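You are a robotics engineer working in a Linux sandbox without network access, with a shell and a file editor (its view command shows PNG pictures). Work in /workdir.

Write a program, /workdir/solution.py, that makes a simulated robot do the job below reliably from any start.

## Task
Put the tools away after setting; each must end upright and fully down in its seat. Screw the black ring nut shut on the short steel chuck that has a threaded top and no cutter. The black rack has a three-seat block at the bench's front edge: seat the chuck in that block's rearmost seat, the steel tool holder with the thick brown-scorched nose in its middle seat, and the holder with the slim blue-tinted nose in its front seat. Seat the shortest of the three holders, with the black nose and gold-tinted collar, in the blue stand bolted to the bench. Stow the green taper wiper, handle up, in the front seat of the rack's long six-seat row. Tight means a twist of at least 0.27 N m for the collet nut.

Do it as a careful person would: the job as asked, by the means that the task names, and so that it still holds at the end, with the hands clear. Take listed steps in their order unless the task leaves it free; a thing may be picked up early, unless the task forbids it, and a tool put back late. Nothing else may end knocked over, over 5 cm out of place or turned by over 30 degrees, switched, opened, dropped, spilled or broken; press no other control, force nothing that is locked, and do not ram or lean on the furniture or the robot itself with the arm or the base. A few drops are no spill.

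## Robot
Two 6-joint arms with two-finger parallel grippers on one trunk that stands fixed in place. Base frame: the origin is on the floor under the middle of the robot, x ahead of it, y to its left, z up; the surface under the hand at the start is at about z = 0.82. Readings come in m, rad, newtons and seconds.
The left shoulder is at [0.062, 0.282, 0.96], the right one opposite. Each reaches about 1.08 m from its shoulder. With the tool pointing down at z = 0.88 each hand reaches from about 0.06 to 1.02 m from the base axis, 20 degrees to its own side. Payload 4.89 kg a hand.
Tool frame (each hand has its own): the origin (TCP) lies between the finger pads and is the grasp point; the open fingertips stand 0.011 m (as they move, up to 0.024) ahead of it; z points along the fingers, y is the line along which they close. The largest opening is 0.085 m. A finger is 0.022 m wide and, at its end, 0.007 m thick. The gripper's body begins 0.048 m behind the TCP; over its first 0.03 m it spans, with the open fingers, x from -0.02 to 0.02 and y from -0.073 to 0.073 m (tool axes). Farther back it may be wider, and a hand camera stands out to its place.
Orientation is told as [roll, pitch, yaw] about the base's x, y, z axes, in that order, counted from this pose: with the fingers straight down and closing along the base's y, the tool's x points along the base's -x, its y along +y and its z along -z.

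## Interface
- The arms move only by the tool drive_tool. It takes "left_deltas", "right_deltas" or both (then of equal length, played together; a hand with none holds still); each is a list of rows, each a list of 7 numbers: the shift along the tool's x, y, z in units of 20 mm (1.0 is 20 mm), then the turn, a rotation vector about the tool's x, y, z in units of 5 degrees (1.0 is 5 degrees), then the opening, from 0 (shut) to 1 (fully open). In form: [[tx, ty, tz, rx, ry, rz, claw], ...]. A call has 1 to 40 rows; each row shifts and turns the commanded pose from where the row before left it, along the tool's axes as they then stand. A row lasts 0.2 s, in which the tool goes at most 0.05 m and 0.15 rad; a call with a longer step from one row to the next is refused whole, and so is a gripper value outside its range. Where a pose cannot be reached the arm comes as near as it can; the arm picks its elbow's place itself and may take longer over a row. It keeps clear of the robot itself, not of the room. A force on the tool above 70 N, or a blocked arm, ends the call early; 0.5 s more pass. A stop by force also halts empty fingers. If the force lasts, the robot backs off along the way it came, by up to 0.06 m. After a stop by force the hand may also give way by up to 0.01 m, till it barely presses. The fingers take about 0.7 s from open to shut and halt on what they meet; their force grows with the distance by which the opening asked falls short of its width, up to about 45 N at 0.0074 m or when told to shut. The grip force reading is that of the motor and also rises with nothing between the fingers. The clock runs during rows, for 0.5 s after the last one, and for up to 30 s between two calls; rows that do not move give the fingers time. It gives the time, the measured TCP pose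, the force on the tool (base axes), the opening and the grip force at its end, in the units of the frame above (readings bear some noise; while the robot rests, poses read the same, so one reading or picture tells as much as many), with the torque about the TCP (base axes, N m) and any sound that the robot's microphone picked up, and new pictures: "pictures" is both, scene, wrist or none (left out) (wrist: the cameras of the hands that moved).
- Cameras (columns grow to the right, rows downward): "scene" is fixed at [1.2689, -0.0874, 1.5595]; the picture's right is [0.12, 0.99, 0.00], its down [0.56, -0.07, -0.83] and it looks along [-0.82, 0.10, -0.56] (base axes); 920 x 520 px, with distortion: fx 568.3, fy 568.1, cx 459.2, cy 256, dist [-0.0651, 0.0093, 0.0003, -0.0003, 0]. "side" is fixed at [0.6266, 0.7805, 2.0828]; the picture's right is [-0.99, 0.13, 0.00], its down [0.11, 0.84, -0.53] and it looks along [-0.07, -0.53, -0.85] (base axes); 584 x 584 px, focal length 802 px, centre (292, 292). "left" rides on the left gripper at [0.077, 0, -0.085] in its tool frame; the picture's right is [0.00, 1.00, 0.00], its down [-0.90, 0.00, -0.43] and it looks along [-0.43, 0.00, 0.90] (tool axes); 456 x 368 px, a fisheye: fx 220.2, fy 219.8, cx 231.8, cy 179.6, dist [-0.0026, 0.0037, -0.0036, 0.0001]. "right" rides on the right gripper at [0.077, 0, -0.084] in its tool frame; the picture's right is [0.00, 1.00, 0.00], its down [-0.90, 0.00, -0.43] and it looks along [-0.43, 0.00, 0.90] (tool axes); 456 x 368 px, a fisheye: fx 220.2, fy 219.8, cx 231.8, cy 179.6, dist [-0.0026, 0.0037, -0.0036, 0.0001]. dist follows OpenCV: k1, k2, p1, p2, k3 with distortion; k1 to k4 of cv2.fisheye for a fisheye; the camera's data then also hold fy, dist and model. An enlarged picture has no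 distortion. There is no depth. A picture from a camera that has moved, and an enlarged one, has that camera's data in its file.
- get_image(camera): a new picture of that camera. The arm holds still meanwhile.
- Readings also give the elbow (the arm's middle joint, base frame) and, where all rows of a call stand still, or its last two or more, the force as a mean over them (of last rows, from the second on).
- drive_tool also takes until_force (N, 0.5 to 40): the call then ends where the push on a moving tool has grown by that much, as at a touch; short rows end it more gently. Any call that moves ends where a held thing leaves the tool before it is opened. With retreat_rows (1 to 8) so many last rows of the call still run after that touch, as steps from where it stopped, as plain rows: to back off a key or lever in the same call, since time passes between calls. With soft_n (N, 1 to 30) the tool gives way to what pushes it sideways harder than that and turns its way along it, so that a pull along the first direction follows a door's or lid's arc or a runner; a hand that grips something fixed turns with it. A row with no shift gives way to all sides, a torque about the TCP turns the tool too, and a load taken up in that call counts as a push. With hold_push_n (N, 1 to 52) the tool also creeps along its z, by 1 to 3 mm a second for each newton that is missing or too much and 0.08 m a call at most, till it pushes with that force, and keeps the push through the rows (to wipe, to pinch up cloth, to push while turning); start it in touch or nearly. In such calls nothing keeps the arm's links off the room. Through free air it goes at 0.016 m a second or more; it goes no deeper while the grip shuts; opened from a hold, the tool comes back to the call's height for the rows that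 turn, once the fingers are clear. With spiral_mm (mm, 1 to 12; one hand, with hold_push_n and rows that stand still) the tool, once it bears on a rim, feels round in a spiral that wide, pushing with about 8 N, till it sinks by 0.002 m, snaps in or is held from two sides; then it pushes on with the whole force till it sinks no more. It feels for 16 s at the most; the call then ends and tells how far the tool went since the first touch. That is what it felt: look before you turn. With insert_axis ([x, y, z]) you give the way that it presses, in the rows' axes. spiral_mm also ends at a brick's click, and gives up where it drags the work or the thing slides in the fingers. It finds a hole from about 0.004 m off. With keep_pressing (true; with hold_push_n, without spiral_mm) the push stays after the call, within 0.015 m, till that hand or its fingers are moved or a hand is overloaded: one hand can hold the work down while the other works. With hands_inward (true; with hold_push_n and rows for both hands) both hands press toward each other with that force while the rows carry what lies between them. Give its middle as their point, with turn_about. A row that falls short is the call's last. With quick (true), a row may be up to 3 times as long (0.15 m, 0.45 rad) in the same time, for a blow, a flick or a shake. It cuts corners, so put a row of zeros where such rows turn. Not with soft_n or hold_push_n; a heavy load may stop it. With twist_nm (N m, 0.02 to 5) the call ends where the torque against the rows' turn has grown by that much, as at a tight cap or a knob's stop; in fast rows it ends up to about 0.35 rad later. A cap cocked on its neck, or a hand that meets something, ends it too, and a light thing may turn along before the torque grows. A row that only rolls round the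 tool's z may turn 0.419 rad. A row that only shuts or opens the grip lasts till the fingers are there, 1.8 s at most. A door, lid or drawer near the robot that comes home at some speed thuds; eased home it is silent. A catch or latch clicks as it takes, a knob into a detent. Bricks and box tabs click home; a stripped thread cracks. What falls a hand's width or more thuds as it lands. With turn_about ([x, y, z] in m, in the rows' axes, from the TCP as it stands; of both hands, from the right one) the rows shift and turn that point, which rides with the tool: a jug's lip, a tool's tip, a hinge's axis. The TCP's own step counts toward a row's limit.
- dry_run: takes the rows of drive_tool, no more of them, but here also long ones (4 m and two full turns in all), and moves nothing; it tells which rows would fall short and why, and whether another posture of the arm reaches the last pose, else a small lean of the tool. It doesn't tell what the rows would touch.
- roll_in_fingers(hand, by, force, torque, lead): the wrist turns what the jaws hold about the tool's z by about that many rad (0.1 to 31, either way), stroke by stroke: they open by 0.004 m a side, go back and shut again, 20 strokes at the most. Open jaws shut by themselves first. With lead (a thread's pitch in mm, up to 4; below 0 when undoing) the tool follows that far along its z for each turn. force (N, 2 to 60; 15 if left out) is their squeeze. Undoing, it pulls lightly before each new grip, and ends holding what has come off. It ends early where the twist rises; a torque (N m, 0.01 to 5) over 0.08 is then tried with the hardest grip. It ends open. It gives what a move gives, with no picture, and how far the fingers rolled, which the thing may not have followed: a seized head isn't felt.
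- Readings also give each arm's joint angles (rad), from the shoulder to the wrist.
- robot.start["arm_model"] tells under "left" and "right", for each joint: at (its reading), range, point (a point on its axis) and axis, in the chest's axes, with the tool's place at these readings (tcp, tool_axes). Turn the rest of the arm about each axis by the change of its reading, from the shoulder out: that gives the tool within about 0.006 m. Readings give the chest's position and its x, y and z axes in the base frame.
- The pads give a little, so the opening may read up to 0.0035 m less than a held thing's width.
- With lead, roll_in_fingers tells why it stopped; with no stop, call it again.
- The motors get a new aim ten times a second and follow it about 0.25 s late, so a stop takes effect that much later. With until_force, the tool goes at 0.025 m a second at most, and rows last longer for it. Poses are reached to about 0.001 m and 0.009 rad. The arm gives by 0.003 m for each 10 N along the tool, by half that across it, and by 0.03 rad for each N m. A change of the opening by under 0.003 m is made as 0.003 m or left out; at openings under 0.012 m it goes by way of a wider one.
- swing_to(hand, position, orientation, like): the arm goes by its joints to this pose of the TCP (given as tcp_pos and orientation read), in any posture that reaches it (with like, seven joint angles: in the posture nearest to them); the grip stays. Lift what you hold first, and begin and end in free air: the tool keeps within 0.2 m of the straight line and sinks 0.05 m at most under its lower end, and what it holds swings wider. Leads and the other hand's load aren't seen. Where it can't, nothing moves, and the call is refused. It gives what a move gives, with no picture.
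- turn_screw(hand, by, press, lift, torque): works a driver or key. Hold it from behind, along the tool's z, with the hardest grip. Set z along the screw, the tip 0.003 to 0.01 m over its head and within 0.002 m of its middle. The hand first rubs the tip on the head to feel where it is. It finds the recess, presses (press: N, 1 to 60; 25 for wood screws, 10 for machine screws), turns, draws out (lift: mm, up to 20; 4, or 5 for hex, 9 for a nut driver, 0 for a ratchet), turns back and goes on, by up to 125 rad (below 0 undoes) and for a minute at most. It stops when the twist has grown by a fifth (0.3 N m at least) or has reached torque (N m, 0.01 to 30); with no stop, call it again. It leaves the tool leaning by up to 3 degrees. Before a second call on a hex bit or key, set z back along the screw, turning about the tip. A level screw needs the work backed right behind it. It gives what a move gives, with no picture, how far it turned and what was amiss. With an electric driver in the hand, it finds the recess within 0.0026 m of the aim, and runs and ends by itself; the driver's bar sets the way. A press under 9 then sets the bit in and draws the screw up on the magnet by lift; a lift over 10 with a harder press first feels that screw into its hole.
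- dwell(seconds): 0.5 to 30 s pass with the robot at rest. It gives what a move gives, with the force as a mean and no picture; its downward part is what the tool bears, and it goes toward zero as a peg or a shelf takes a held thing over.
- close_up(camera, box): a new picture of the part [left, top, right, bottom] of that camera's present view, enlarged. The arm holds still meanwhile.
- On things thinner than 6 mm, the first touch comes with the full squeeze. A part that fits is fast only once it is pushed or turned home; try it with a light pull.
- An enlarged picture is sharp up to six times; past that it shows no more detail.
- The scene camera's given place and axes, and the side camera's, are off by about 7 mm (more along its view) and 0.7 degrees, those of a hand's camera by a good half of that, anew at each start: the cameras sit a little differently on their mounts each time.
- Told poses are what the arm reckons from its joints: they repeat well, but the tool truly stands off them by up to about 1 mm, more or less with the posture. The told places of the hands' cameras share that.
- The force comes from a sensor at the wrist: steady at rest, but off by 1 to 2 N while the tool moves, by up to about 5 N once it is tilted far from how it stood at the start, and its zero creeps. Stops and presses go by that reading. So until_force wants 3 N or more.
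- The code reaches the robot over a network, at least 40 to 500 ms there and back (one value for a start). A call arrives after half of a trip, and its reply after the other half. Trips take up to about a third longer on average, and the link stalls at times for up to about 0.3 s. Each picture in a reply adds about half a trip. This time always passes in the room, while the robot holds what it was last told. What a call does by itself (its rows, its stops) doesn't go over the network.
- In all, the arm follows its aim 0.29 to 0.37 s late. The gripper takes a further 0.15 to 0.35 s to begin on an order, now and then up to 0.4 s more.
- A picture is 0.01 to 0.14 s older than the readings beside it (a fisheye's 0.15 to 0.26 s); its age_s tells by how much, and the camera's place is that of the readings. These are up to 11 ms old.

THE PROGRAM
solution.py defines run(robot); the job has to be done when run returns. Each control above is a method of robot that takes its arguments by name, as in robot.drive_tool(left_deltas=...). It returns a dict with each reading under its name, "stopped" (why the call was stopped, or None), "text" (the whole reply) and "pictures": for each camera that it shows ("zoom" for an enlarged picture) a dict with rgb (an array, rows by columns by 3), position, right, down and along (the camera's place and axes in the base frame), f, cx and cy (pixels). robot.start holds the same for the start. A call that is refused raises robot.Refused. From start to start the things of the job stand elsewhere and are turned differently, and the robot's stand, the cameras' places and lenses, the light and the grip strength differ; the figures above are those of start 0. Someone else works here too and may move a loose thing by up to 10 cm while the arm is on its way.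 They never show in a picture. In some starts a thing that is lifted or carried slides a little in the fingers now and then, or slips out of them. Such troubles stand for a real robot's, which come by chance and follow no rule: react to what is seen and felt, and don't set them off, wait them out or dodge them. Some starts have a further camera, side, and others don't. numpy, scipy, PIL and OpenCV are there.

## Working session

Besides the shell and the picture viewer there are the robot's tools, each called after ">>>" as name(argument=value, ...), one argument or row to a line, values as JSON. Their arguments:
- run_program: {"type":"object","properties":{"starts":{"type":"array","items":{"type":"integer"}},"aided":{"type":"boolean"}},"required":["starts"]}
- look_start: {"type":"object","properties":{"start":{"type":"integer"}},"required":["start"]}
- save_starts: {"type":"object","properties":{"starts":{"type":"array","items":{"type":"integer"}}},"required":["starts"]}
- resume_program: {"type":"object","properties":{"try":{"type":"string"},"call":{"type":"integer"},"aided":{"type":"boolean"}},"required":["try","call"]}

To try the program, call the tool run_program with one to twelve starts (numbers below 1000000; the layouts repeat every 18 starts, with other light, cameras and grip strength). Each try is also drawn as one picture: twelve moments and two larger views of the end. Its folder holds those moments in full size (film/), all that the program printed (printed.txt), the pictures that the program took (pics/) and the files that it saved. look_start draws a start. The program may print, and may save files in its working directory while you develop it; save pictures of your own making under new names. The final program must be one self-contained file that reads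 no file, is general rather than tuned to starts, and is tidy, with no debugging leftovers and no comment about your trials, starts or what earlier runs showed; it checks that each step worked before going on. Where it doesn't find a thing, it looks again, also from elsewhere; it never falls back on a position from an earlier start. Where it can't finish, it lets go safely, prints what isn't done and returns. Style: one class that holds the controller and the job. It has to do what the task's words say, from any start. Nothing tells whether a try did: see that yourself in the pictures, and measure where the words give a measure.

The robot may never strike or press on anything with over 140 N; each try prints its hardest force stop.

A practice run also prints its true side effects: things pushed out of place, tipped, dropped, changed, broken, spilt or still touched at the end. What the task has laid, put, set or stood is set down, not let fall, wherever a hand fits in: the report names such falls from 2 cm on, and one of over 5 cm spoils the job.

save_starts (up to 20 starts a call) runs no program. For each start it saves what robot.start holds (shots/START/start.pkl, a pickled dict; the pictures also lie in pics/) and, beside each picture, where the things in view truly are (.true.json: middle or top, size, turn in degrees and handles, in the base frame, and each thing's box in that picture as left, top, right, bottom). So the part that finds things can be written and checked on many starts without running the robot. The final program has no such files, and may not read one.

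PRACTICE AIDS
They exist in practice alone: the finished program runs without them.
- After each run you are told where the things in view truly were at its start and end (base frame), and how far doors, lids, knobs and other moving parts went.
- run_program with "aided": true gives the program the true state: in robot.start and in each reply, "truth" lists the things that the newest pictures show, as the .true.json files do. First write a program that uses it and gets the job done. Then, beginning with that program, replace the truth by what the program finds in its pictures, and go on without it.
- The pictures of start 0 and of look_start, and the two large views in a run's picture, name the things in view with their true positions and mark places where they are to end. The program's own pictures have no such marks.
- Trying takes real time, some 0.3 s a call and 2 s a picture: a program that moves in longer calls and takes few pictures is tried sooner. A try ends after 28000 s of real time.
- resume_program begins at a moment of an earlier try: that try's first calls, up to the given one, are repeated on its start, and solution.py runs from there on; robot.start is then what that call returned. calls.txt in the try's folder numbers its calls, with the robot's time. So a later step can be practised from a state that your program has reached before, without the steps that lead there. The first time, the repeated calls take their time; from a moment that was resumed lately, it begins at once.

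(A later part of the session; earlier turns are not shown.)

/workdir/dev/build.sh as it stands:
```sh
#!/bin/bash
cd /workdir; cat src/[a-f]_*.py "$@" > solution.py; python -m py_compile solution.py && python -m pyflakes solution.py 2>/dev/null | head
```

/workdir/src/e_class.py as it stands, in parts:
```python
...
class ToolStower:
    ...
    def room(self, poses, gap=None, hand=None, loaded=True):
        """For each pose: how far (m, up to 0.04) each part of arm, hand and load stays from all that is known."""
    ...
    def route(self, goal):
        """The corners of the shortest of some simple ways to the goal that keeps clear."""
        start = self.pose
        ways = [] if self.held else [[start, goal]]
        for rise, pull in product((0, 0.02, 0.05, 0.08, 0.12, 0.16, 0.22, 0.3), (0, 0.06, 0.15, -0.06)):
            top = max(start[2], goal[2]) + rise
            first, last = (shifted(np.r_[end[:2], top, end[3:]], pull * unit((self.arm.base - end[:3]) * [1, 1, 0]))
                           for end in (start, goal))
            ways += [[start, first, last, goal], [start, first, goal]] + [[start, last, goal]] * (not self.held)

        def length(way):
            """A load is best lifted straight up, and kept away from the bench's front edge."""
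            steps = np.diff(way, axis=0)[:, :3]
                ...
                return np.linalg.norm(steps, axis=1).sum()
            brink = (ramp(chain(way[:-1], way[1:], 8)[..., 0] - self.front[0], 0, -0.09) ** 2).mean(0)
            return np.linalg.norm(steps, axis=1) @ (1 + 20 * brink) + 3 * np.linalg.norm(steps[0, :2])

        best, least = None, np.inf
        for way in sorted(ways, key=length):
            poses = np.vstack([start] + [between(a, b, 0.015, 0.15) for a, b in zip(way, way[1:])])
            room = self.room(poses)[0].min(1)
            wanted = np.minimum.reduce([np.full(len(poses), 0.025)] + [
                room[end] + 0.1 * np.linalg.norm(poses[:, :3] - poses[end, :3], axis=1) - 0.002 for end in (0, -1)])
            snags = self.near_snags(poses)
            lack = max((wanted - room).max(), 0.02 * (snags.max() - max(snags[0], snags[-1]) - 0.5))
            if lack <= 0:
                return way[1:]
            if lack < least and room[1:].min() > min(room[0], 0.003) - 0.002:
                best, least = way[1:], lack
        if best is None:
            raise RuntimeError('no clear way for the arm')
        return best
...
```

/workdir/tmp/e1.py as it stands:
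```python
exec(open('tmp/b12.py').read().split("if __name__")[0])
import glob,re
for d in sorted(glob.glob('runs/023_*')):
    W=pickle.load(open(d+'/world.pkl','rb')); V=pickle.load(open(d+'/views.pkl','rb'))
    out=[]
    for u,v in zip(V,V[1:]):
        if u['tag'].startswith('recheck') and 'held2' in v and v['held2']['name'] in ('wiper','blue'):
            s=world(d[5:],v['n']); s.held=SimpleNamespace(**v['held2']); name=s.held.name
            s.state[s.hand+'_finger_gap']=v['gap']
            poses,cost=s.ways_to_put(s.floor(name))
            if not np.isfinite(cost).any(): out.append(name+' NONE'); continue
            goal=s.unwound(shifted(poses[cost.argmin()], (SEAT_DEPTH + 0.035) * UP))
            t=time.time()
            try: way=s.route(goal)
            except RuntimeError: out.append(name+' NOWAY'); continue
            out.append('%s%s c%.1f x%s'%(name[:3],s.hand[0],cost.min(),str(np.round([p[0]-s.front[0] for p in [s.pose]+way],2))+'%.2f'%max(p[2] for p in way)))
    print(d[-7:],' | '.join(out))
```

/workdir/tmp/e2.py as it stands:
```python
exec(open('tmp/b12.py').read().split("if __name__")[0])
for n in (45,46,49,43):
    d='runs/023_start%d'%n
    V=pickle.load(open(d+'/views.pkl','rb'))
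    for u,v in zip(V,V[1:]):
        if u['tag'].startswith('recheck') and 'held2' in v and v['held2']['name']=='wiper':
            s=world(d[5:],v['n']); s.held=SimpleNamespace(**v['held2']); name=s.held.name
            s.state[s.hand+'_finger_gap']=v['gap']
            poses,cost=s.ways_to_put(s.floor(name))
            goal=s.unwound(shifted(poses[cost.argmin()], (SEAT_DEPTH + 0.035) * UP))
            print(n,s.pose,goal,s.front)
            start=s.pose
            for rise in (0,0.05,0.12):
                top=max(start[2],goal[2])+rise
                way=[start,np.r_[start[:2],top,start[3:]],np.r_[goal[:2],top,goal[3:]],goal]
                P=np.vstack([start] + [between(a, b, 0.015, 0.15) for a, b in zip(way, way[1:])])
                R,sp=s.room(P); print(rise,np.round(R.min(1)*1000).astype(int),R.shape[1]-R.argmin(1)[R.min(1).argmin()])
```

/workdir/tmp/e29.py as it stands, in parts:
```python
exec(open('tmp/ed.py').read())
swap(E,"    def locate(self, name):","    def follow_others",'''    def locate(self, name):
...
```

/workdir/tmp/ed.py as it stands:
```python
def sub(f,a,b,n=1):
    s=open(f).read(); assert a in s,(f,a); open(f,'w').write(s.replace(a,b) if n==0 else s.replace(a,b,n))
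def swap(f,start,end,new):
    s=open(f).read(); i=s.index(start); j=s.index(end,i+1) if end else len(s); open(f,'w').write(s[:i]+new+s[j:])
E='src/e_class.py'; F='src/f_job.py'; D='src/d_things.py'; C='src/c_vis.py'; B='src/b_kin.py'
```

View /workdir/runs/023_start46/film.png

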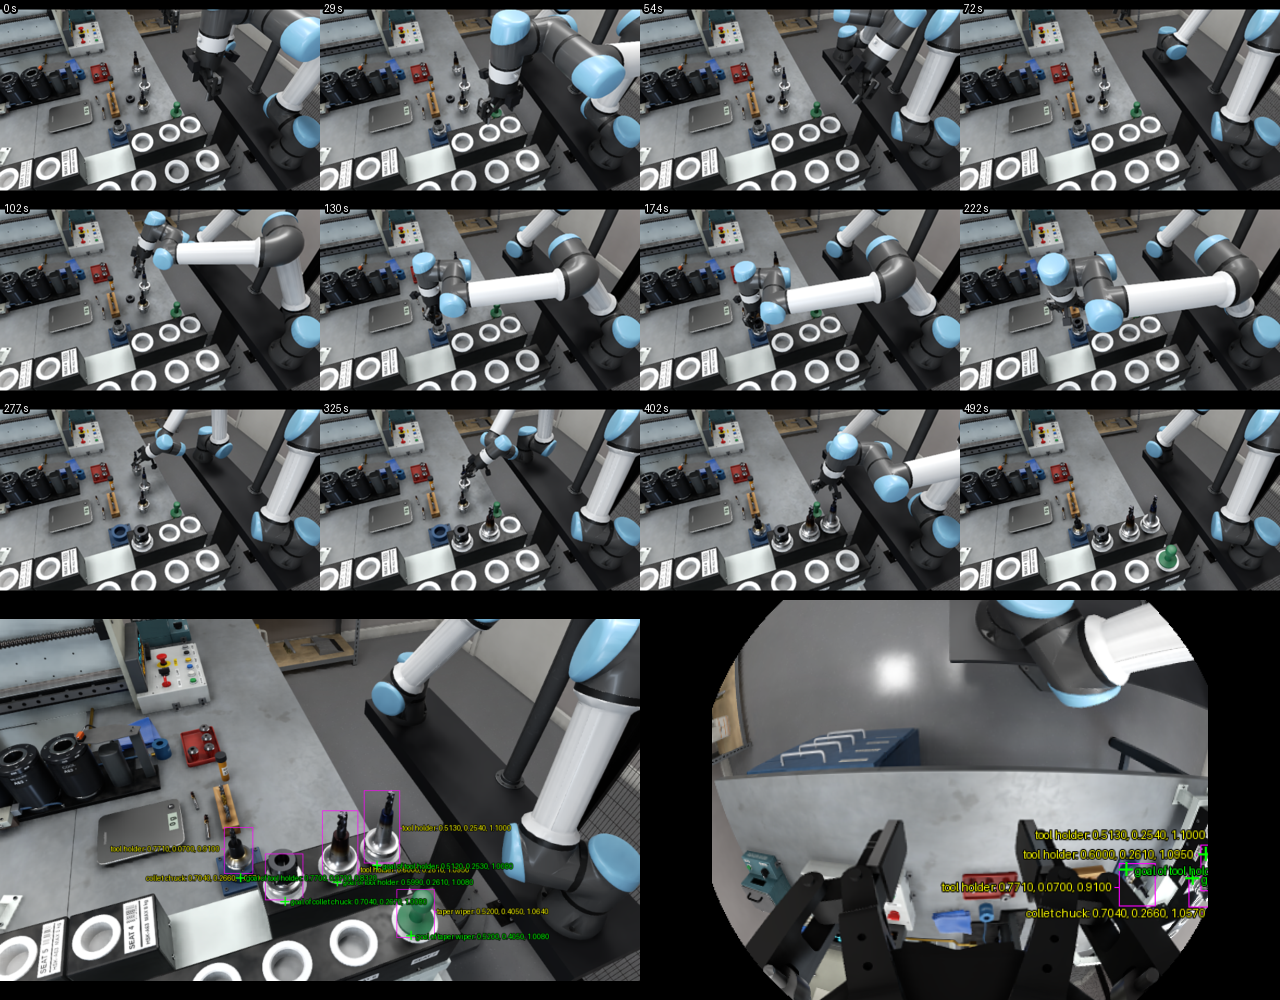

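```bash
cd /workdir; sed -i 's/for rise in (0,0.05,0.12):/for rise in (0.16,0.22,0.3):/' tmp/e2.py; python tmp/e2.py
```

```text
45 [ 0.569 -0.019  0.93   0.    -0.005 -0.869] [ 0.519  0.405  1.165  0.003 -0.009 -0.694] [0.514 0.254 1.038]
0.16 [   21    31    36    40    40    40    40    40    40    40    40    40    40    40    40    40    40    40    40    40    40    40    40    40    40    40    40 -1000 -1000    40    40    40    40
    40    40    40    40    40    40    40    40    40    40    40    40    40    40    40    40    40    40    40    40    40    40    40    40    40    40    40    40    40    40    40    40    40
    40    36] 137
0.22 [   21    31    36    40    40    40    40    40    40    40    40    40    40    40    40    40    40    40    40    40    40    40    40    40    40    40 -1000 -1000 -1000 -1000 -1000 -1000 -1000
 -1000 -1000 -1000 -1000 -1000 -1000 -1000    40    40    40    40    40    40    40    40    40    40    40    40    40    40    40    40    40    40    40    40    40    40    40    40    40    40
    40    40    40    40    40    40    40    40    40    36] 137
0.3 [   21    31    36    40    40    40    40    40    40    40    40    40    40    40    40    40    40    40    40    40    40    40    40    40    40    40 -1000 -1000 -1000 -1000 -1000 -1000 -1000
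 -1000 -1000 -1000 -1000 -1000 -1000 -1000 -1000 -1000 -1000 -1000 -1000 -1000 -1000 -1000 -1000 -1000 -1000 -1000 -1000 -1000 -1000 -1000 -1000 -1000 -1000 -1000 -1000 -1000 -1000 -1000 -1000 -1000
    40    40    40    40    40    40    40    40    40    40    40    40    40    40    40    40    40    40    40    40    36] 137
46 [ 0.471  0.046  0.93   0.005 -0.002 -0.873] [ 0.52   0.404  1.163  0.005 -0.005 -0.698] [0.513 0.254 1.038]
0.16 [13 13 14 17 22 29 39 40 40 40 40 40 40 40 40 40 40 40 40 40 40 40 40 40 40 40 40 40 40 40 40 40 40 40 40 40 40 40 40 40 40 40 40 40 40 40 40 40 40 40 40 40 40 40 40 40 40 40 40 40 40 40 40 35] 7
0.22 [13 13 14 17 22 30 39 40 40 40 40 40 40 40 40 40 40 40 40 40 40 40 40 40 40 40 40 40 40 40 40 40 40 40 40 40 40 40 40 40 40 40 40 40 40 40 40 40 40 40 40 40 40 40 40 40 40 40 40 40 40 40 40 40 40 40
 40 40 40 40 40 35] 7
0.3 [   13    13    14    17    22    30    40    40    40    40    40    40    40    40    40    40    40    40    40    40    40    40    40    40    40    40    40    40    40    40    40    40 -1000
 -1000 -1000 -1000 -1000 -1000 -1000 -1000 -1000 -1000 -1000 -1000 -1000 -1000 -1000 -1000 -1000 -1000 -1000 -1000 -1000 -1000 -1000 -1000 -1000 -1000 -1000 -1000 -1000 -1000    40    40    40    40
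    40    40    40    40    40    40    40    40    40    40    40    40    40    40    40    40    35] 137
49 [ 0.434  0.091  0.93  -0.002  0.003 -0.876] [ 0.47   0.454  1.164  0.002 -0.001 -0.527] [0.463 0.305 1.04 ]
0.16 [12 12 12 15 20 28 37 40 40 40 40 40 40 40 40 40 40 40 40 40 40 40 40 40 40 40 40 40 40 40 40 40 40 40 40 40 40 40 40 40 40 40 40 40 40 40 40 40 40 40 40 40 40 40 40 40 40 40 40 40 40 40 40 36] 7
0.22 [12 12 12 15 20 28 37 40 40 40 40 40 40 40 40 40 40 40 40 40 40 40 40 40 40 40 40 40 40 40 40 40 40 40 40 40 40 40 40 40 40 40 40 40 40 40 40 40 40 40 40 40 40 40 40 40 40 40 40 40 40 40 40 40 40 40
 40 40 40 40 40 36] 7
0.3 [   12    12    12    15    21    29    38    40    40    40    40    40    40    40    40    40    40    40    40    40    40    40    40    40    40    40    40    40    40    40    40    40    40
    40    40 -1000 -1000 -1000 -1000 -1000 -1000 -1000 -1000 -1000    40    40    40    40    40    40    40    40    40    40    40    40    40    40    40    40    40    40    40    40    40    40
    40    40    40    40    40    40    40    40    40    40    40    40    40    40    40    40    36] 137
43 [ 0.454  0.043  0.931  0.002  0.004 -0.865] [ 0.519  0.405  1.165  0.003  0.003 -0.69 ] [0.515 0.253 1.04 ]
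0.16 [21 27 28 30 35 40 40 40 40 40 40 40 40 40 40 40 40 40 40 40 40 40 40 40 40 40 40 40 40 40 40 40 40 40 40 40 40 40 40 40 40 40 40 39 40 40 40 40 40 40 40 40 40 40 40 40 40 40 40 40 40 40 40 35] 78
0.22 [21 27 28 30 35 40 40 40 40 40 40 40 40 40 40 40 40 40 40 40 40 40 40 40 40 40 40 40 40 40 40 40 40 40 40 40 40 40 40 40 40 40 40 40 40 40 40 40 40 40 40 40 40 40 40 40 40 40 40 40 40 40 40 40 40 40
 40 40 40 40 40 35] 78
0.3 [   21    27    28    30    35    40    40    40    40    40    40    40    40    40    40    40    40    40    40    40    40    40    40    40    40    40    40    40    40    40    40    40    40
 -1000 -1000 -1000 -1000 -1000 -1000 -1000 -1000 -1000 -1000 -1000 -1000 -1000 -1000 -1000 -1000 -1000 -1000 -1000 -1000 -1000 -1000 -1000 -1000 -1000 -1000 -1000 -1000 -1000    40    40    40    40
    40    40    40    40    40    40    40    40    40    40    40    40    40    40    40    40    35] 137
```

```bash
cd /workdir; python - <<'EOF'
exec(open('tmp/ed.py').read())
sub(E,"product((0, 0.02, 0.05, 0.08, 0.12, 0.16, 0.22, 0.3), (0, 0.06, 0.15, -0.06))","product((0, 0.02, 0.05, 0.08, 0.12, 0.15, 0.18, 0.22, 0.3), (0, 0.03, 0.06, 0.15, -0.06))")
sub(E,"""            wanted = np.minimum.reduce([np.full(len(poses), 0.025)] + [
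                room[end] + 0.1 * np.linalg.norm(poses[:, :3] - poses[end, :3], axis=1) - 0.002 for end in (0, -1)])
""","""            away = np.linalg.norm(poses[:, :3] - poses[[0, -1], None, :3], axis=2)
            wanted = np.minimum((room[[0, -1], None] + 0.1 * np.maximum(away - 0.02, 0) - 0.002).min(0), 0.025)
""")
EOF
dev/build.sh dev/hooks.py; python tmp/e1.py
```

```text
start38 blur c0.8 x[ 0.05  0.05 -0.   -0.  ]1.19 | wipl c0.0 x[0.09 0.09 0.01 0.01]1.32
start39 blur c0.6 x[ 0.06  0.06 -0.   -0.  ]1.20 | wipl c0.3 x[0.11 0.11 0.01 0.01]1.32
start40 blur c0.5 x[ 0.04  0.04 -0.   -0.  ]1.19 | wipl c0.1 x[0.09 0.09 0.01 0.01]1.32
start41 blur c0.5 x[ 0.07  0.07 -0.   -0.  ]1.19 | wipl c0.0 x[0.03 0.03 0.01 0.01]1.32
start42 blur c0.5 x[ 0.07  0.07 -0.   -0.  ]1.19 | wipl c0.0 x[0.03 0.03 0.01 0.01]1.32
start43 blur c0.5 x[ 0.06  0.06 -0.   -0.  ]1.19 | wipl c0.1 x[-0.06 -0.02  0.06  0.  ]1.32
start44 blur c0.5 x[ 0.05  0.05 -0.   -0.  ]1.19 | wipl c0.1 x[-0.01 -0.01  0.01  0.01]1.31
start45 blur c0.6 x[ 0.07  0.07 -0.   -0.  ]1.19 | blur c1.0 x[ 0.1  0.1 -0.  -0. ]1.17 | blur c0.5 x[ 0.08  0.08 -0.   -0.  ]1.19 | wipl c0.1 x[ 0.05  0.03 -0.02  0.01]1.31
start46 blur c0.5 x[ 0.06  0.06 -0.   -0.  ]1.19 | wipl c0.1 x[-0.04  0.    0.07  0.01]1.31
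start47 blur c0.5 x[ 0.05  0.05 -0.   -0.  ]1.19 | wipl c0.2 x[0.11 0.11 0.01 0.01]1.32
start48 blur c0.4 x[ 0.07  0.07 -0.   -0.  ]1.19 | wipl c0.3 x[0.1  0.1  0.01 0.01]1.32
start49 blur c0.6 x[ 0.06  0.06 -0.   -0.  ]1.19 | wipl c0.1 x[-0.03  0.02  0.07  0.01]1.31
```

>>> run_program(
  starts=[100,101,102,103,104,105,106,107,108,109,110,111],
  aided=false,
)

```text
start 100: the program ran to its end; ended at 497 s after 209 calls; force stops 0; side effects: none; picture: runs/026_start100/film.png
truly, at the start (base frame, m): collet chuck middle [0.77, 0.07, 0.882], turned -90.0 degrees; taper wiper middle [0.472, 0.047, 0.873], turned -160.0 degrees; rack seat 7 top [0.52, 0.405, 1.008], turned -90.0 degrees; rack seat 3 top [0.704, 0.267, 1.008], turned -90.0 degrees; tool holder middle [0.574, -0.359, 0.907], turned 108.0 degrees; rack seat 2 top [0.599, 0.261, 1.008], turned -90.0 degrees; tool holder middle [0.572, -0.183, 0.912], turned 57.0 degrees; rack seat 1 top [0.512, 0.253, 1.008], turned -90.0 degrees; tool holder middle [0.62, -0.049, 0.897], turned -137.0 degrees; assembly stand top [0.77, 0.07, 0.832], turned -90.0 degrees
truly, at the end (base frame, m): collet chuck middle [0.704, 0.267, 1.057], turned -84.0 degrees; taper wiper middle [0.52, 0.405, 1.064], turned -140.0 degrees; rack seat 7 top [0.52, 0.405, 1.008], turned -90.0 degrees; rack seat 3 top [0.704, 0.267, 1.008], turned -90.0 degrees; tool holder middle [0.6, 0.261, 1.095], turned -171.0 degrees; rack seat 2 top [0.599, 0.261, 1.008], turned -90.0 degrees; tool holder middle [0.512, 0.254, 1.1], turned 117.0 degrees; rack seat 1 top [0.512, 0.253, 1.008], turned -90.0 degrees; tool holder middle [0.77, 0.069, 0.91], turned -136.0 degrees; assembly stand top [0.77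, 0.07, 0.832], turned -90.0 degrees
All is put away.
T0.41

start 101: the program ran to its end; ended at 723 s after 322 calls; force stops 0; side effects: none; picture: runs/026_start101/film.png
truly, at the start (base frame, m): collet chuck middle [0.77, 0.07, 0.882], turned -90.0 degrees; taper wiper middle [0.626, 0.04, 0.873], turned -117.0 degrees; rack seat 7 top [0.52, 0.405, 1.008], turned -90.0 degrees; rack seat 3 top [0.704, 0.267, 1.008], turned -90.0 degrees; tool holder middle [0.57, -0.405, 0.907], turned 85.0 degrees; rack seat 2 top [0.599, 0.261, 1.008], turned -90.0 degrees; tool holder middle [0.569, -0.158, 0.912], turned 138.0 degrees; rack seat 1 top [0.512, 0.253, 1.008], turned -90.0 degrees; tool holder middle [0.527, -0.043, 0.897], turned -176.0 degrees; assembly stand top [0.77, 0.07, 0.832], turned -90.0 degrees
truly, at the end (base frame, m): collet chuck middle [0.704, 0.267, 1.057], turned -87.0 degrees; taper wiper middle [0.52, 0.405, 1.064], turned -104.0 degrees; rack seat 7 top [0.52, 0.405, 1.008], turned -90.0 degrees; rack seat 3 top [0.704, 0.267, 1.008], turned -90.0 degrees; tool holder middle [0.599, 0.261, 1.095], turned 172.0 degrees; rack seat 2 top [0.599, 0.261, 1.008], turned -90.0 degrees; tool holder middle [0.513, 0.254, 1.1], turned -124.0 degrees; rack seat 1 top [0.512, 0.253, 1.008], turned -90.0 degrees; tool holder middle [0.771, 0.07, 0.91], turned -175.0 degrees; assembly stand top [0.77, 0.07, 0.832], turned -90.0 degrees
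All is put away.
T0.45; #99 chuck slipped; #159 blue-nosed holder slipped; blue@85; blue@90; #211 blue-nosed holder slipped; blue@90

start 102: the program ran to its end; ended at 469 s after 217 calls; force stops 0; side effects: none; picture: runs/026_start102/film.png
truly, at the start (base frame, m): collet chuck middle [0.72, 0.02, 0.882], turned -90.0 degrees; taper wiper middle [0.562, 0.041, 0.873], turned 104.0 degrees; rack seat 7 top [0.47, 0.355, 1.008], turned -90.0 degrees; rack seat 3 top [0.654, 0.217, 1.008], turned -90.0 degrees; tool holder middle [0.545, -0.413, 0.907], turned 137.0 degrees; rack seat 2 top [0.549, 0.211, 1.008], turned -90.0 degrees; tool holder middle [0.534, -0.239, 0.912], turned 174.0 degrees; rack seat 1 top [0.462, 0.203, 1.008], turned -90.0 degrees; tool holder middle [0.518, -0.129, 0.897], turned -83.0 degrees; assembly stand top [0.72, 0.02, 0.832], turned -90.0 degrees
truly, at the end (base frame, m): collet chuck middle [0.654, 0.216, 1.057], turned -94.0 degrees; taper wiper middle [0.471, 0.355, 1.064], turned 104.0 degrees; rack seat 7 top [0.47, 0.355, 1.008], turned -90.0 degrees; rack seat 3 top [0.654, 0.217, 1.008], turned -90.0 degrees; tool holder middle [0.55, 0.212, 1.095], turned -133.0 degrees; rack seat 2 top [0.549, 0.211, 1.008], turned -90.0 degrees; tool holder middle [0.462, 0.204, 1.1], turned -114.0 degrees; rack seat 1 top [0.462, 0.203, 1.008], turned -90.0 degrees; tool holder middle [0.72, 0.021, 0.91], turned -32.0 degrees; assembly stand top [0.72, 0.02, 0.832], turned -90.0 degrees
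truly, parts that move: bench scale tare button slides from 0 (shut) to 2 (open) mm: -0 at the start, -0 to -0 on the way, -0 at the end
All is put away.
T0.41

start 103: the program ran to its end; ended at 488 s after 207 calls; force stops 0; side effects: none; picture: runs/026_start103/film.png
truly, at the start (base frame, m): collet chuck middle [0.72, 0.12, 0.882], turned -90.0 degrees; taper wiper middle [0.435, 0.091, 0.873], turned 160.0 degrees; rack seat 7 top [0.47, 0.455, 1.008], turned -90.0 degrees; rack seat 3 top [0.654, 0.317, 1.008], turned -90.0 degrees; tool holder middle [0.532, -0.368, 0.907], turned 164.0 degrees; rack seat 2 top [0.549, 0.311, 1.008], turned -90.0 degrees; tool holder middle [0.519, -0.125, 0.912], turned -124.0 degrees; rack seat 1 top [0.462, 0.303, 1.008], turned -90.0 degrees; tool holder middle [0.561, 0.0, 0.897], turned 139.0 degrees; assembly stand top [0.72, 0.12, 0.832], turned -90.0 degrees
truly, at the end (base frame, m): collet chuck middle [0.655, 0.317, 1.057], turned -103.0 degrees; taper wiper middle [0.471, 0.455, 1.064], turned 170.0 degrees; rack seat 7 top [0.47, 0.455, 1.008], turned -90.0 degrees; rack seat 3 top [0.654, 0.317, 1.008], turned -90.0 degrees; tool holder middle [0.55, 0.311, 1.095], turned -97.0 degrees; rack seat 2 top [0.549, 0.311, 1.008], turned -90.0 degrees; tool holder middle [0.462, 0.304, 1.1], turned -64.0 degrees; rack seat 1 top [0.462, 0.303, 1.008], turned -90.0 degrees; tool holder middle [0.72, 0.12, 0.91], turned 139.0 degrees; assembly stand top [0.72, 0.12, 0.832], turned -90.0 degrees
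All is put away.
T0.49

start 104: the program ran to its end; ended at 514 s after 214 calls; force stops 0; side effects: none; picture: runs/026_start104/film.png
truly, at the start (base frame, m): collet chuck middle [0.72, 0.07, 0.882], turned -90.0 degrees; taper wiper middle [0.423, 0.074, 0.873], turned 126.0 degrees; rack seat 7 top [0.47, 0.405, 1.008], turned -90.0 degrees; rack seat 3 top [0.654, 0.267, 1.008], turned -90.0 degrees; tool holder middle [0.513, -0.399, 0.907], turned -165.0 degrees; rack seat 2 top [0.549, 0.261, 1.008], turned -90.0 degrees; tool holder middle [0.505, -0.195, 0.912], turned 11.0 degrees; rack seat 1 top [0.462, 0.253, 1.008], turned -90.0 degrees; tool holder middle [0.542, -0.061, 0.897], turned 128.0 degrees; assembly stand top [0.72, 0.07, 0.832], turned -90.0 degrees
truly, at the end (base frame, m): collet chuck middle [0.655, 0.267, 1.057], turned -81.0 degrees; taper wiper middle [0.47, 0.405, 1.064], turned 126.0 degrees; rack seat 7 top [0.47, 0.405, 1.008], turned -90.0 degrees; rack seat 3 top [0.654, 0.267, 1.008], turned -90.0 degrees; tool holder middle [0.549, 0.262, 1.095], turned -75.0 degrees; rack seat 2 top [0.549, 0.261, 1.008], turned -90.0 degrees; tool holder middle [0.462, 0.253, 1.1], turned 81.0 degrees; rack seat 1 top [0.462, 0.253, 1.008], turned -90.0 degrees; tool holder middle [0.719, 0.069, 0.91], turned 127.0 degrees; assembly stand top [0.72, 0.07, 0.832], turned -90.0 degrees
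All is put away.
T0.50

start 105: the program ran to its end; ended at 457 s after 213 calls; force stops 0; side effects: none; picture: runs/026_start105/film.png
truly, at the start (base frame, m): collet chuck middle [0.72, 0.07, 0.882], turned -90.0 degrees; taper wiper middle [0.485, 0.068, 0.873], turned -127.0 degrees; rack seat 7 top [0.47, 0.405, 1.008], turned -90.0 degrees; rack seat 3 top [0.654, 0.267, 1.008], turned -90.0 degrees; tool holder middle [0.531, -0.422, 0.907], turned 161.0 degrees; rack seat 2 top [0.549, 0.261, 1.008], turned -90.0 degrees; tool holder middle [0.521, -0.184, 0.912], turned 120.0 degrees; rack seat 1 top [0.462, 0.253, 1.008], turned -90.0 degrees; tool holder middle [0.53, -0.06, 0.897], turned -87.0 degrees; assembly stand top [0.72, 0.07, 0.832], turned -90.0 degrees; collet nut middle [0.62, -0.15, 0.831], turned -90.0 degrees; tube cap middle [0.7, -0.27, 0.906], turned -90.0 degrees; 12 mm end mill middle [0.72, -0.111, 0.869], turned -70.0 degrees; 12 mm end mill middle [0.72, -0.073, 0.869], turned -90.0 degrees; 12 mm end mill middle [0.72, -0.149, 0.869], turned -50.0 degrees; end mill tube middle [0.7, -0.27, 0.866], turned -90.0 degrees
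truly, at the end (base frame, m): collet chuck middle [0.654, 0.267, 1.057], turned -82.0 degrees; taper wiper middle [0.47, 0.405, 1.064], turned -96.0 degrees; rack seat 7 top [0.47, 0.405, 1.008], turned -90.0 degrees; rack seat 3 top [0.654, 0.267, 1.008], turned -90.0 degrees; tool holder middle [0.549, 0.262, 1.095], turned -108.0 degrees; rack seat 2 top [0.549, 0.261, 1.008], turned -90.0 degrees; tool holder middle [0.463, 0.254, 1.1], turned -169.0 degrees; rack seat 1 top [0.462, 0.253, 1.008], turned -90.0 degrees; tool holder middle [0.721, 0.07, 0.91], turned -76.0 degrees; assembly stand top [0.72, 0.07, 0.832], turned -90.0 degrees
All is put away.
T0.48

start 106: the program ran to its end; ended at 493 s after 213 calls; force stops 0; side effects: none; picture: runs/026_start106/film.png
truly, at the start (base frame, m): collet chuck middle [0.77, 0.07, 0.882], turned -90.0 degrees; taper wiper middle [0.631, 0.092, 0.873], turned 47.0 degrees; rack seat 7 top [0.52, 0.405, 1.008], turned -90.0 degrees; rack seat 3 top [0.704, 0.267, 1.008], turned -90.0 degrees; tool holder middle [0.579, -0.354, 0.907], turned -122.0 degrees; rack seat 2 top [0.599, 0.261, 1.008], turned -90.0 degrees; tool holder middle [0.561, -0.153, 0.912], turned 13.0 degrees; rack seat 1 top [0.512, 0.253, 1.008], turned -90.0 degrees; tool holder middle [0.582, -0.048, 0.897], turned -152.0 degrees; assembly stand top [0.77, 0.07, 0.832], turned -90.0 degrees
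truly, at the end (base frame, m): collet chuck middle [0.704, 0.267, 1.057], turned -90.0 degrees; taper wiper middle [0.521, 0.405, 1.064], turned 47.0 degrees; rack seat 7 top [0.52, 0.405, 1.008], turned -90.0 degrees; rack seat 3 top [0.704, 0.267, 1.008], turned -90.0 degrees; tool holder middle [0.599, 0.262, 1.095], turned -51.0 degrees; rack seat 2 top [0.599, 0.261, 1.008], turned -90.0 degrees; tool holder middle [0.513, 0.254, 1.1], turned 73.0 degrees; rack seat 1 top [0.512, 0.253, 1.008], turned -90.0 degrees; tool holder middle [0.77, 0.07, 0.91], turned -151.0 degrees; assembly stand top [0.77, 0.07, 0.832], turned -90.0 degrees
All is put away.
T0.47

start 107: the program ran to its end; ended at 473 s after 221 calls; force stops 0; side effects: none; picture: runs/026_start107/film.png
truly, at the start (base frame, m): collet chuck middle [0.77, 0.02, 0.882], turned -90.0 degrees; taper wiper middle [0.655, -0.036, 0.873], turned -84.0 degrees; rack seat 7 top [0.52, 0.355, 1.008], turned -90.0 degrees; rack seat 3 top [0.704, 0.217, 1.008], turned -90.0 degrees; tool holder middle [0.593, -0.328, 0.907], turned -135.0 degrees; rack seat 2 top [0.599, 0.211, 1.008], turned -90.0 degrees; tool holder middle [0.59, -0.2, 0.912], turned 66.0 degrees; rack seat 1 top [0.512, 0.203, 1.008], turned -90.0 degrees; tool holder middle [0.545, -0.092, 0.897], turned -25.0 degrees; assembly stand top [0.77, 0.02, 0.832], turned -90.0 degrees
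truly, at the end (base frame, m): collet chuck middle [0.704, 0.217, 1.057], turned -85.0 degrees; taper wiper middle [0.52, 0.355, 1.064], turned -64.0 degrees; rack seat 7 top [0.52, 0.355, 1.008], turned -90.0 degrees; rack seat 3 top [0.704, 0.217, 1.008], turned -90.0 degrees; tool holder middle [0.599, 0.211, 1.095], turned -65.0 degrees; rack seat 2 top [0.599, 0.211, 1.008], turned -90.0 degrees; tool holder middle [0.512, 0.203, 1.1], turned 116.0 degrees; rack seat 1 top [0.512, 0.203, 1.008], turned -90.0 degrees; tool holder middle [0.77, 0.02, 0.91], turned -15.0 degrees; assembly stand top [0.77, 0.02, 0.832], turned -90.0 degrees
truly, parts that move: bench scale tare button slides from 0 (shut) to 2 (open) mm: -0 at the start, -0 to -0 on the way, -0 at the end
All is put away.
T0.47

start 108: the program ran to its end; ended at 615 s after 253 calls; force stops 0; side effects: none; picture: runs/026_start108/film.png
truly, at the start (base frame, m): collet chuck middle [0.72, 0.12, 0.882], turned -90.0 degrees; taper wiper middle [0.467, 0.138, 0.873], turned 21.0 degrees; rack seat 7 top [0.47, 0.455, 1.008], turned -90.0 degrees; rack seat 3 top [0.654, 0.317, 1.008], turned -90.0 degrees; tool holder middle [0.523, -0.378, 0.907], turned 161.0 degrees; rack seat 2 top [0.549, 0.311, 1.008], turned -90.0 degrees; tool holder middle [0.513, -0.161, 0.912], turned 80.0 degrees; rack seat 1 top [0.462, 0.303, 1.008], turned -90.0 degrees; tool holder middle [0.546, 0.008, 0.897], turned 134.0 degrees; assembly stand top [0.72, 0.12, 0.832], turned -90.0 degrees
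truly, at the end (base frame, m): collet chuck middle [0.654, 0.317, 1.057], turned -79.0 degrees; taper wiper middle [0.471, 0.455, 1.064], turned 31.0 degrees; rack seat 7 top [0.47, 0.455, 1.008], turned -90.0 degrees; rack seat 3 top [0.654, 0.317, 1.008], turned -90.0 degrees; tool holder middle [0.549, 0.312, 1.095], turned -99.0 degrees; rack seat 2 top [0.549, 0.311, 1.008], turned -90.0 degrees; tool holder middle [0.462, 0.303, 1.1], turned 141.0 degrees; rack seat 1 top [0.462, 0.303, 1.008], turned -90.0 degrees; tool holder middle [0.72, 0.12, 0.91], turned 131.0 degrees; assembly stand top [0.72, 0.12, 0.832], turned -90.0 degrees
All is put away.
#59 collet nut slipped; #78 collet nut slipped; T0.49

start 109: the program ran to its end; ended at 518 s after 242 calls; force stops 0; side effects: none; picture: runs/026_start109/film.png
truly, at the start (base frame, m): collet chuck middle [0.72, 0.02, 0.882], turned -90.0 degrees; taper wiper middle [0.615, 0.004, 0.873], turned 161.0 degrees; rack seat 7 top [0.47, 0.355, 1.008], turned -90.0 degrees; rack seat 3 top [0.654, 0.217, 1.008], turned -90.0 degrees; tool holder middle [0.523, -0.465, 0.907], turned 117.0 degrees; rack seat 2 top [0.549, 0.211, 1.008], turned -90.0 degrees; tool holder middle [0.506, -0.244, 0.912], turned -88.0 degrees; rack seat 1 top [0.462, 0.203, 1.008], turned -90.0 degrees; tool holder middle [0.495, -0.11, 0.897], turned -90.0 degrees; assembly stand top [0.72, 0.02, 0.832], turned -90.0 degrees; collet nut middle [0.62, -0.2, 0.831], turned -90.0 degrees; tube cap middle [0.7, -0.32, 0.906], turned -90.0 degrees; 12 mm end mill middle [0.72, -0.161, 0.869], turned -70.0 degrees; 12 mm end mill middle [0.72, -0.123, 0.869], turned -90.0 degrees; 12 mm end mill middle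 [0.72, -0.199, 0.869], turned -50.0 degrees
truly, at the end (base frame, m): collet chuck middle [0.654, 0.216, 1.057], turned -86.0 degrees; taper wiper middle [0.47, 0.354, 1.064], turned -179.0 degrees; rack seat 7 top [0.47, 0.355, 1.008], turned -90.0 degrees; rack seat 3 top [0.654, 0.217, 1.008], turned -90.0 degrees; tool holder middle [0.549, 0.211, 1.095], turned -141.0 degrees; rack seat 2 top [0.549, 0.211, 1.008], turned -90.0 degrees; tool holder middle [0.462, 0.203, 1.1], turned -17.0 degrees; rack seat 1 top [0.462, 0.203, 1.008], turned -90.0 degrees; tool holder middle [0.719, 0.02, 0.91], turned -100.0 degrees; assembly stand top [0.72, 0.02, 0.832], turned -90.0 degrees
truly, parts that move: bench scale tare button slides from 0 (shut) to 2 (open) mm: -0 at the start, -0 to -0 on the way, -0 at the end
All is put away.
#60 collet nut slipped; T0.48

start 110: the program ran to its end; ended at 477 s after 231 calls; force stops 0; side effects: none; picture: runs/026_start110/film.png
truly, at the start (base frame, m): collet chuck middle [0.82, 0.12, 0.882], turned -90.0 degrees; taper wiper middle [0.654, 0.13, 0.873], turned -13.0 degrees; rack seat 7 top [0.57, 0.455, 1.008], turned -90.0 degrees; rack seat 3 top [0.754, 0.317, 1.008], turned -90.0 degrees; tool holder middle [0.612, -0.263, 0.907], turned 101.0 degrees; rack seat 2 top [0.649, 0.311, 1.008], turned -90.0 degrees; tool holder middle [0.621, -0.135, 0.912], turned 101.0 degrees; rack seat 1 top [0.562, 0.303, 1.008], turned -90.0 degrees; tool holder middle [0.614, -0.022, 0.897], turned 133.0 degrees; assembly stand top [0.82, 0.12, 0.832], turned -90.0 degrees
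truly, at the end (base frame, m): collet chuck middle [0.754, 0.316, 1.057], turned -118.0 degrees; taper wiper middle [0.57, 0.455, 1.064], turned 8.0 degrees; rack seat 7 top [0.57, 0.455, 1.008], turned -90.0 degrees; rack seat 3 top [0.754, 0.317, 1.008], turned -90.0 degrees; tool holder middle [0.65, 0.311, 1.095], turned -179.0 degrees; rack seat 2 top [0.649, 0.311, 1.008], turned -90.0 degrees; tool holder middle [0.562, 0.303, 1.1], turned 161.0 degrees; rack seat 1 top [0.562, 0.303, 1.008], turned -90.0 degrees; tool holder middle [0.819, 0.12, 0.91], turned -178.0 degrees; assembly stand top [0.82, 0.12, 0.832], turned -90.0 degrees
All is put away.
T0.47; #188 taper wiper has moved; wiper moved 0.08

start 111: the program ran to its end; ended at 459 s after 209 calls; force stops 0; side effects: none; picture: runs/026_start111/film.png
truly, at the start (base frame, m): collet chuck middle [0.72, 0.12, 0.882], turned -90.0 degrees; taper wiper middle [0.576, 0.123, 0.873], turned 111.0 degrees; rack seat 7 top [0.47, 0.455, 1.008], turned -90.0 degrees; rack seat 3 top [0.654, 0.317, 1.008], turned -90.0 degrees; tool holder middle [0.509, -0.265, 0.907], turned 47.0 degrees; rack seat 2 top [0.549, 0.311, 1.008], turned -90.0 degrees; tool holder middle [0.526, -0.122, 0.912], turned -99.0 degrees; rack seat 1 top [0.462, 0.303, 1.008], turned -90.0 degrees; tool holder middle [0.535, 0.003, 0.897], turned -52.0 degrees; assembly stand top [0.72, 0.12, 0.832], turned -90.0 degrees
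truly, at the end (base frame, m): collet chuck middle [0.654, 0.316, 1.057], turned -88.0 degrees; taper wiper middle [0.47, 0.455, 1.064], turned 132.0 degrees; rack seat 7 top [0.47, 0.455, 1.008], turned -90.0 degrees; rack seat 3 top [0.654, 0.317, 1.008], turned -90.0 degrees; tool holder middle [0.55, 0.312, 1.095], turned 123.0 degrees; rack seat 2 top [0.549, 0.311, 1.008], turned -90.0 degrees; tool holder middle [0.462, 0.304, 1.1], turned -39.0 degrees; rack seat 1 top [0.462, 0.303, 1.008], turned -90.0 degrees; tool holder middle [0.72, 0.12, 0.91], turned -51.0 degrees; assembly stand top [0.72, 0.12, 0.832], turned -90.0 degrees
All is put away.
T0.44
```

View /workdir/runs/026_start109/film.png

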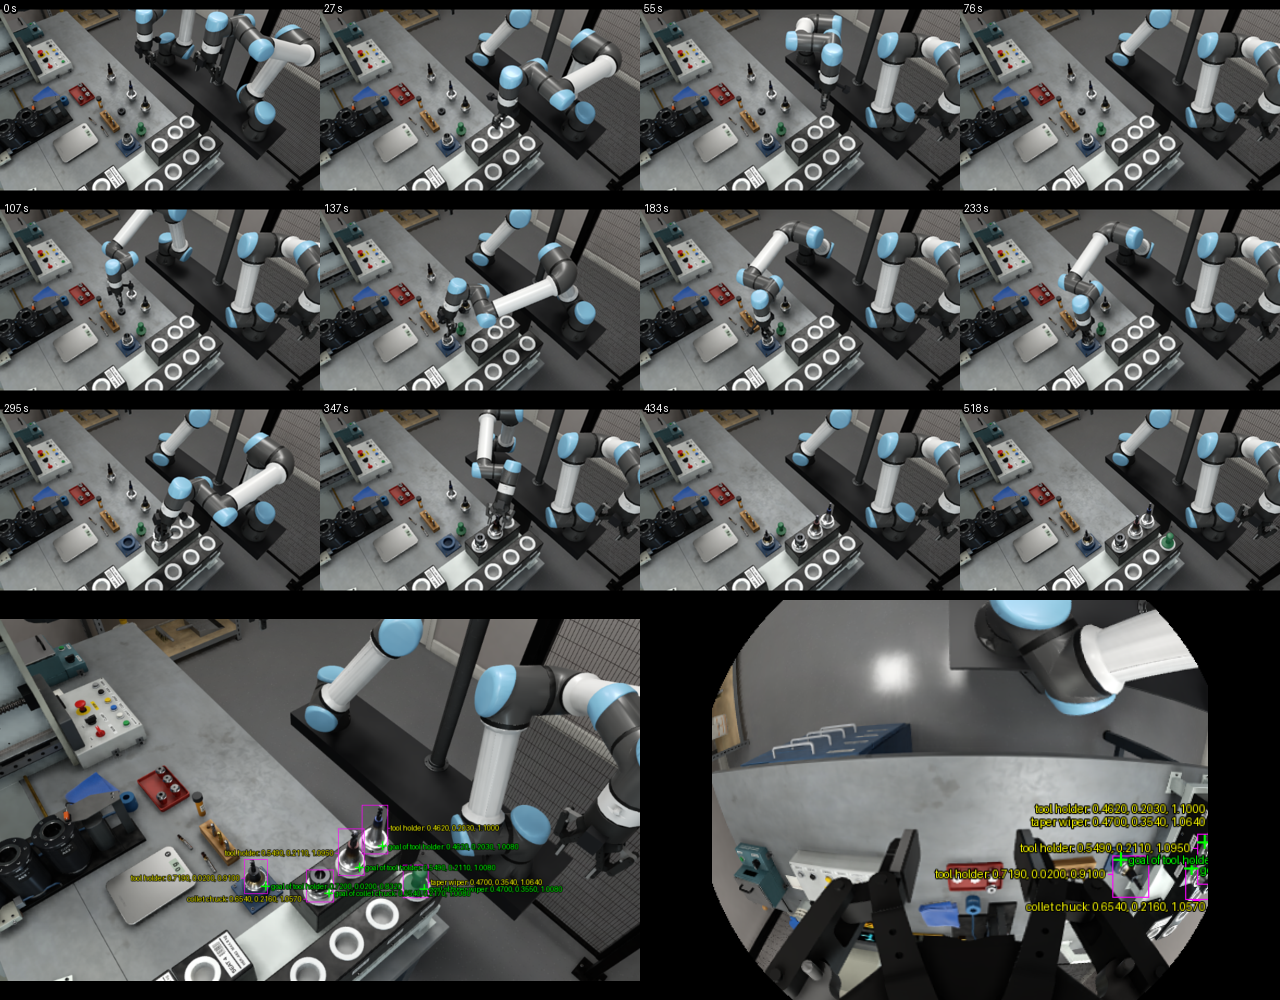

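```bash
cd /workdir; dev/build.sh; wc -l solution.py; awk 'length>120' solution.py; grep -n -i -E "truth|pickle|open\(|start [0-9]|trial|debug|earlier" solution.py; grep -n "print(" solution.py; md5sum solution.py
```

```text
1617 solution.py
1576:            print('The nut is shut with a twist of %.2f N m.' % twist)
1595:                print('Trying again: %s.' % why)
1613:        print('\n'.join('Not done: %s (%s).' % item for item in undone.items() if item[1]) or 'All is put away.')
7f40d2037c9425ed24e2dcfe3f707166  solution.py
```

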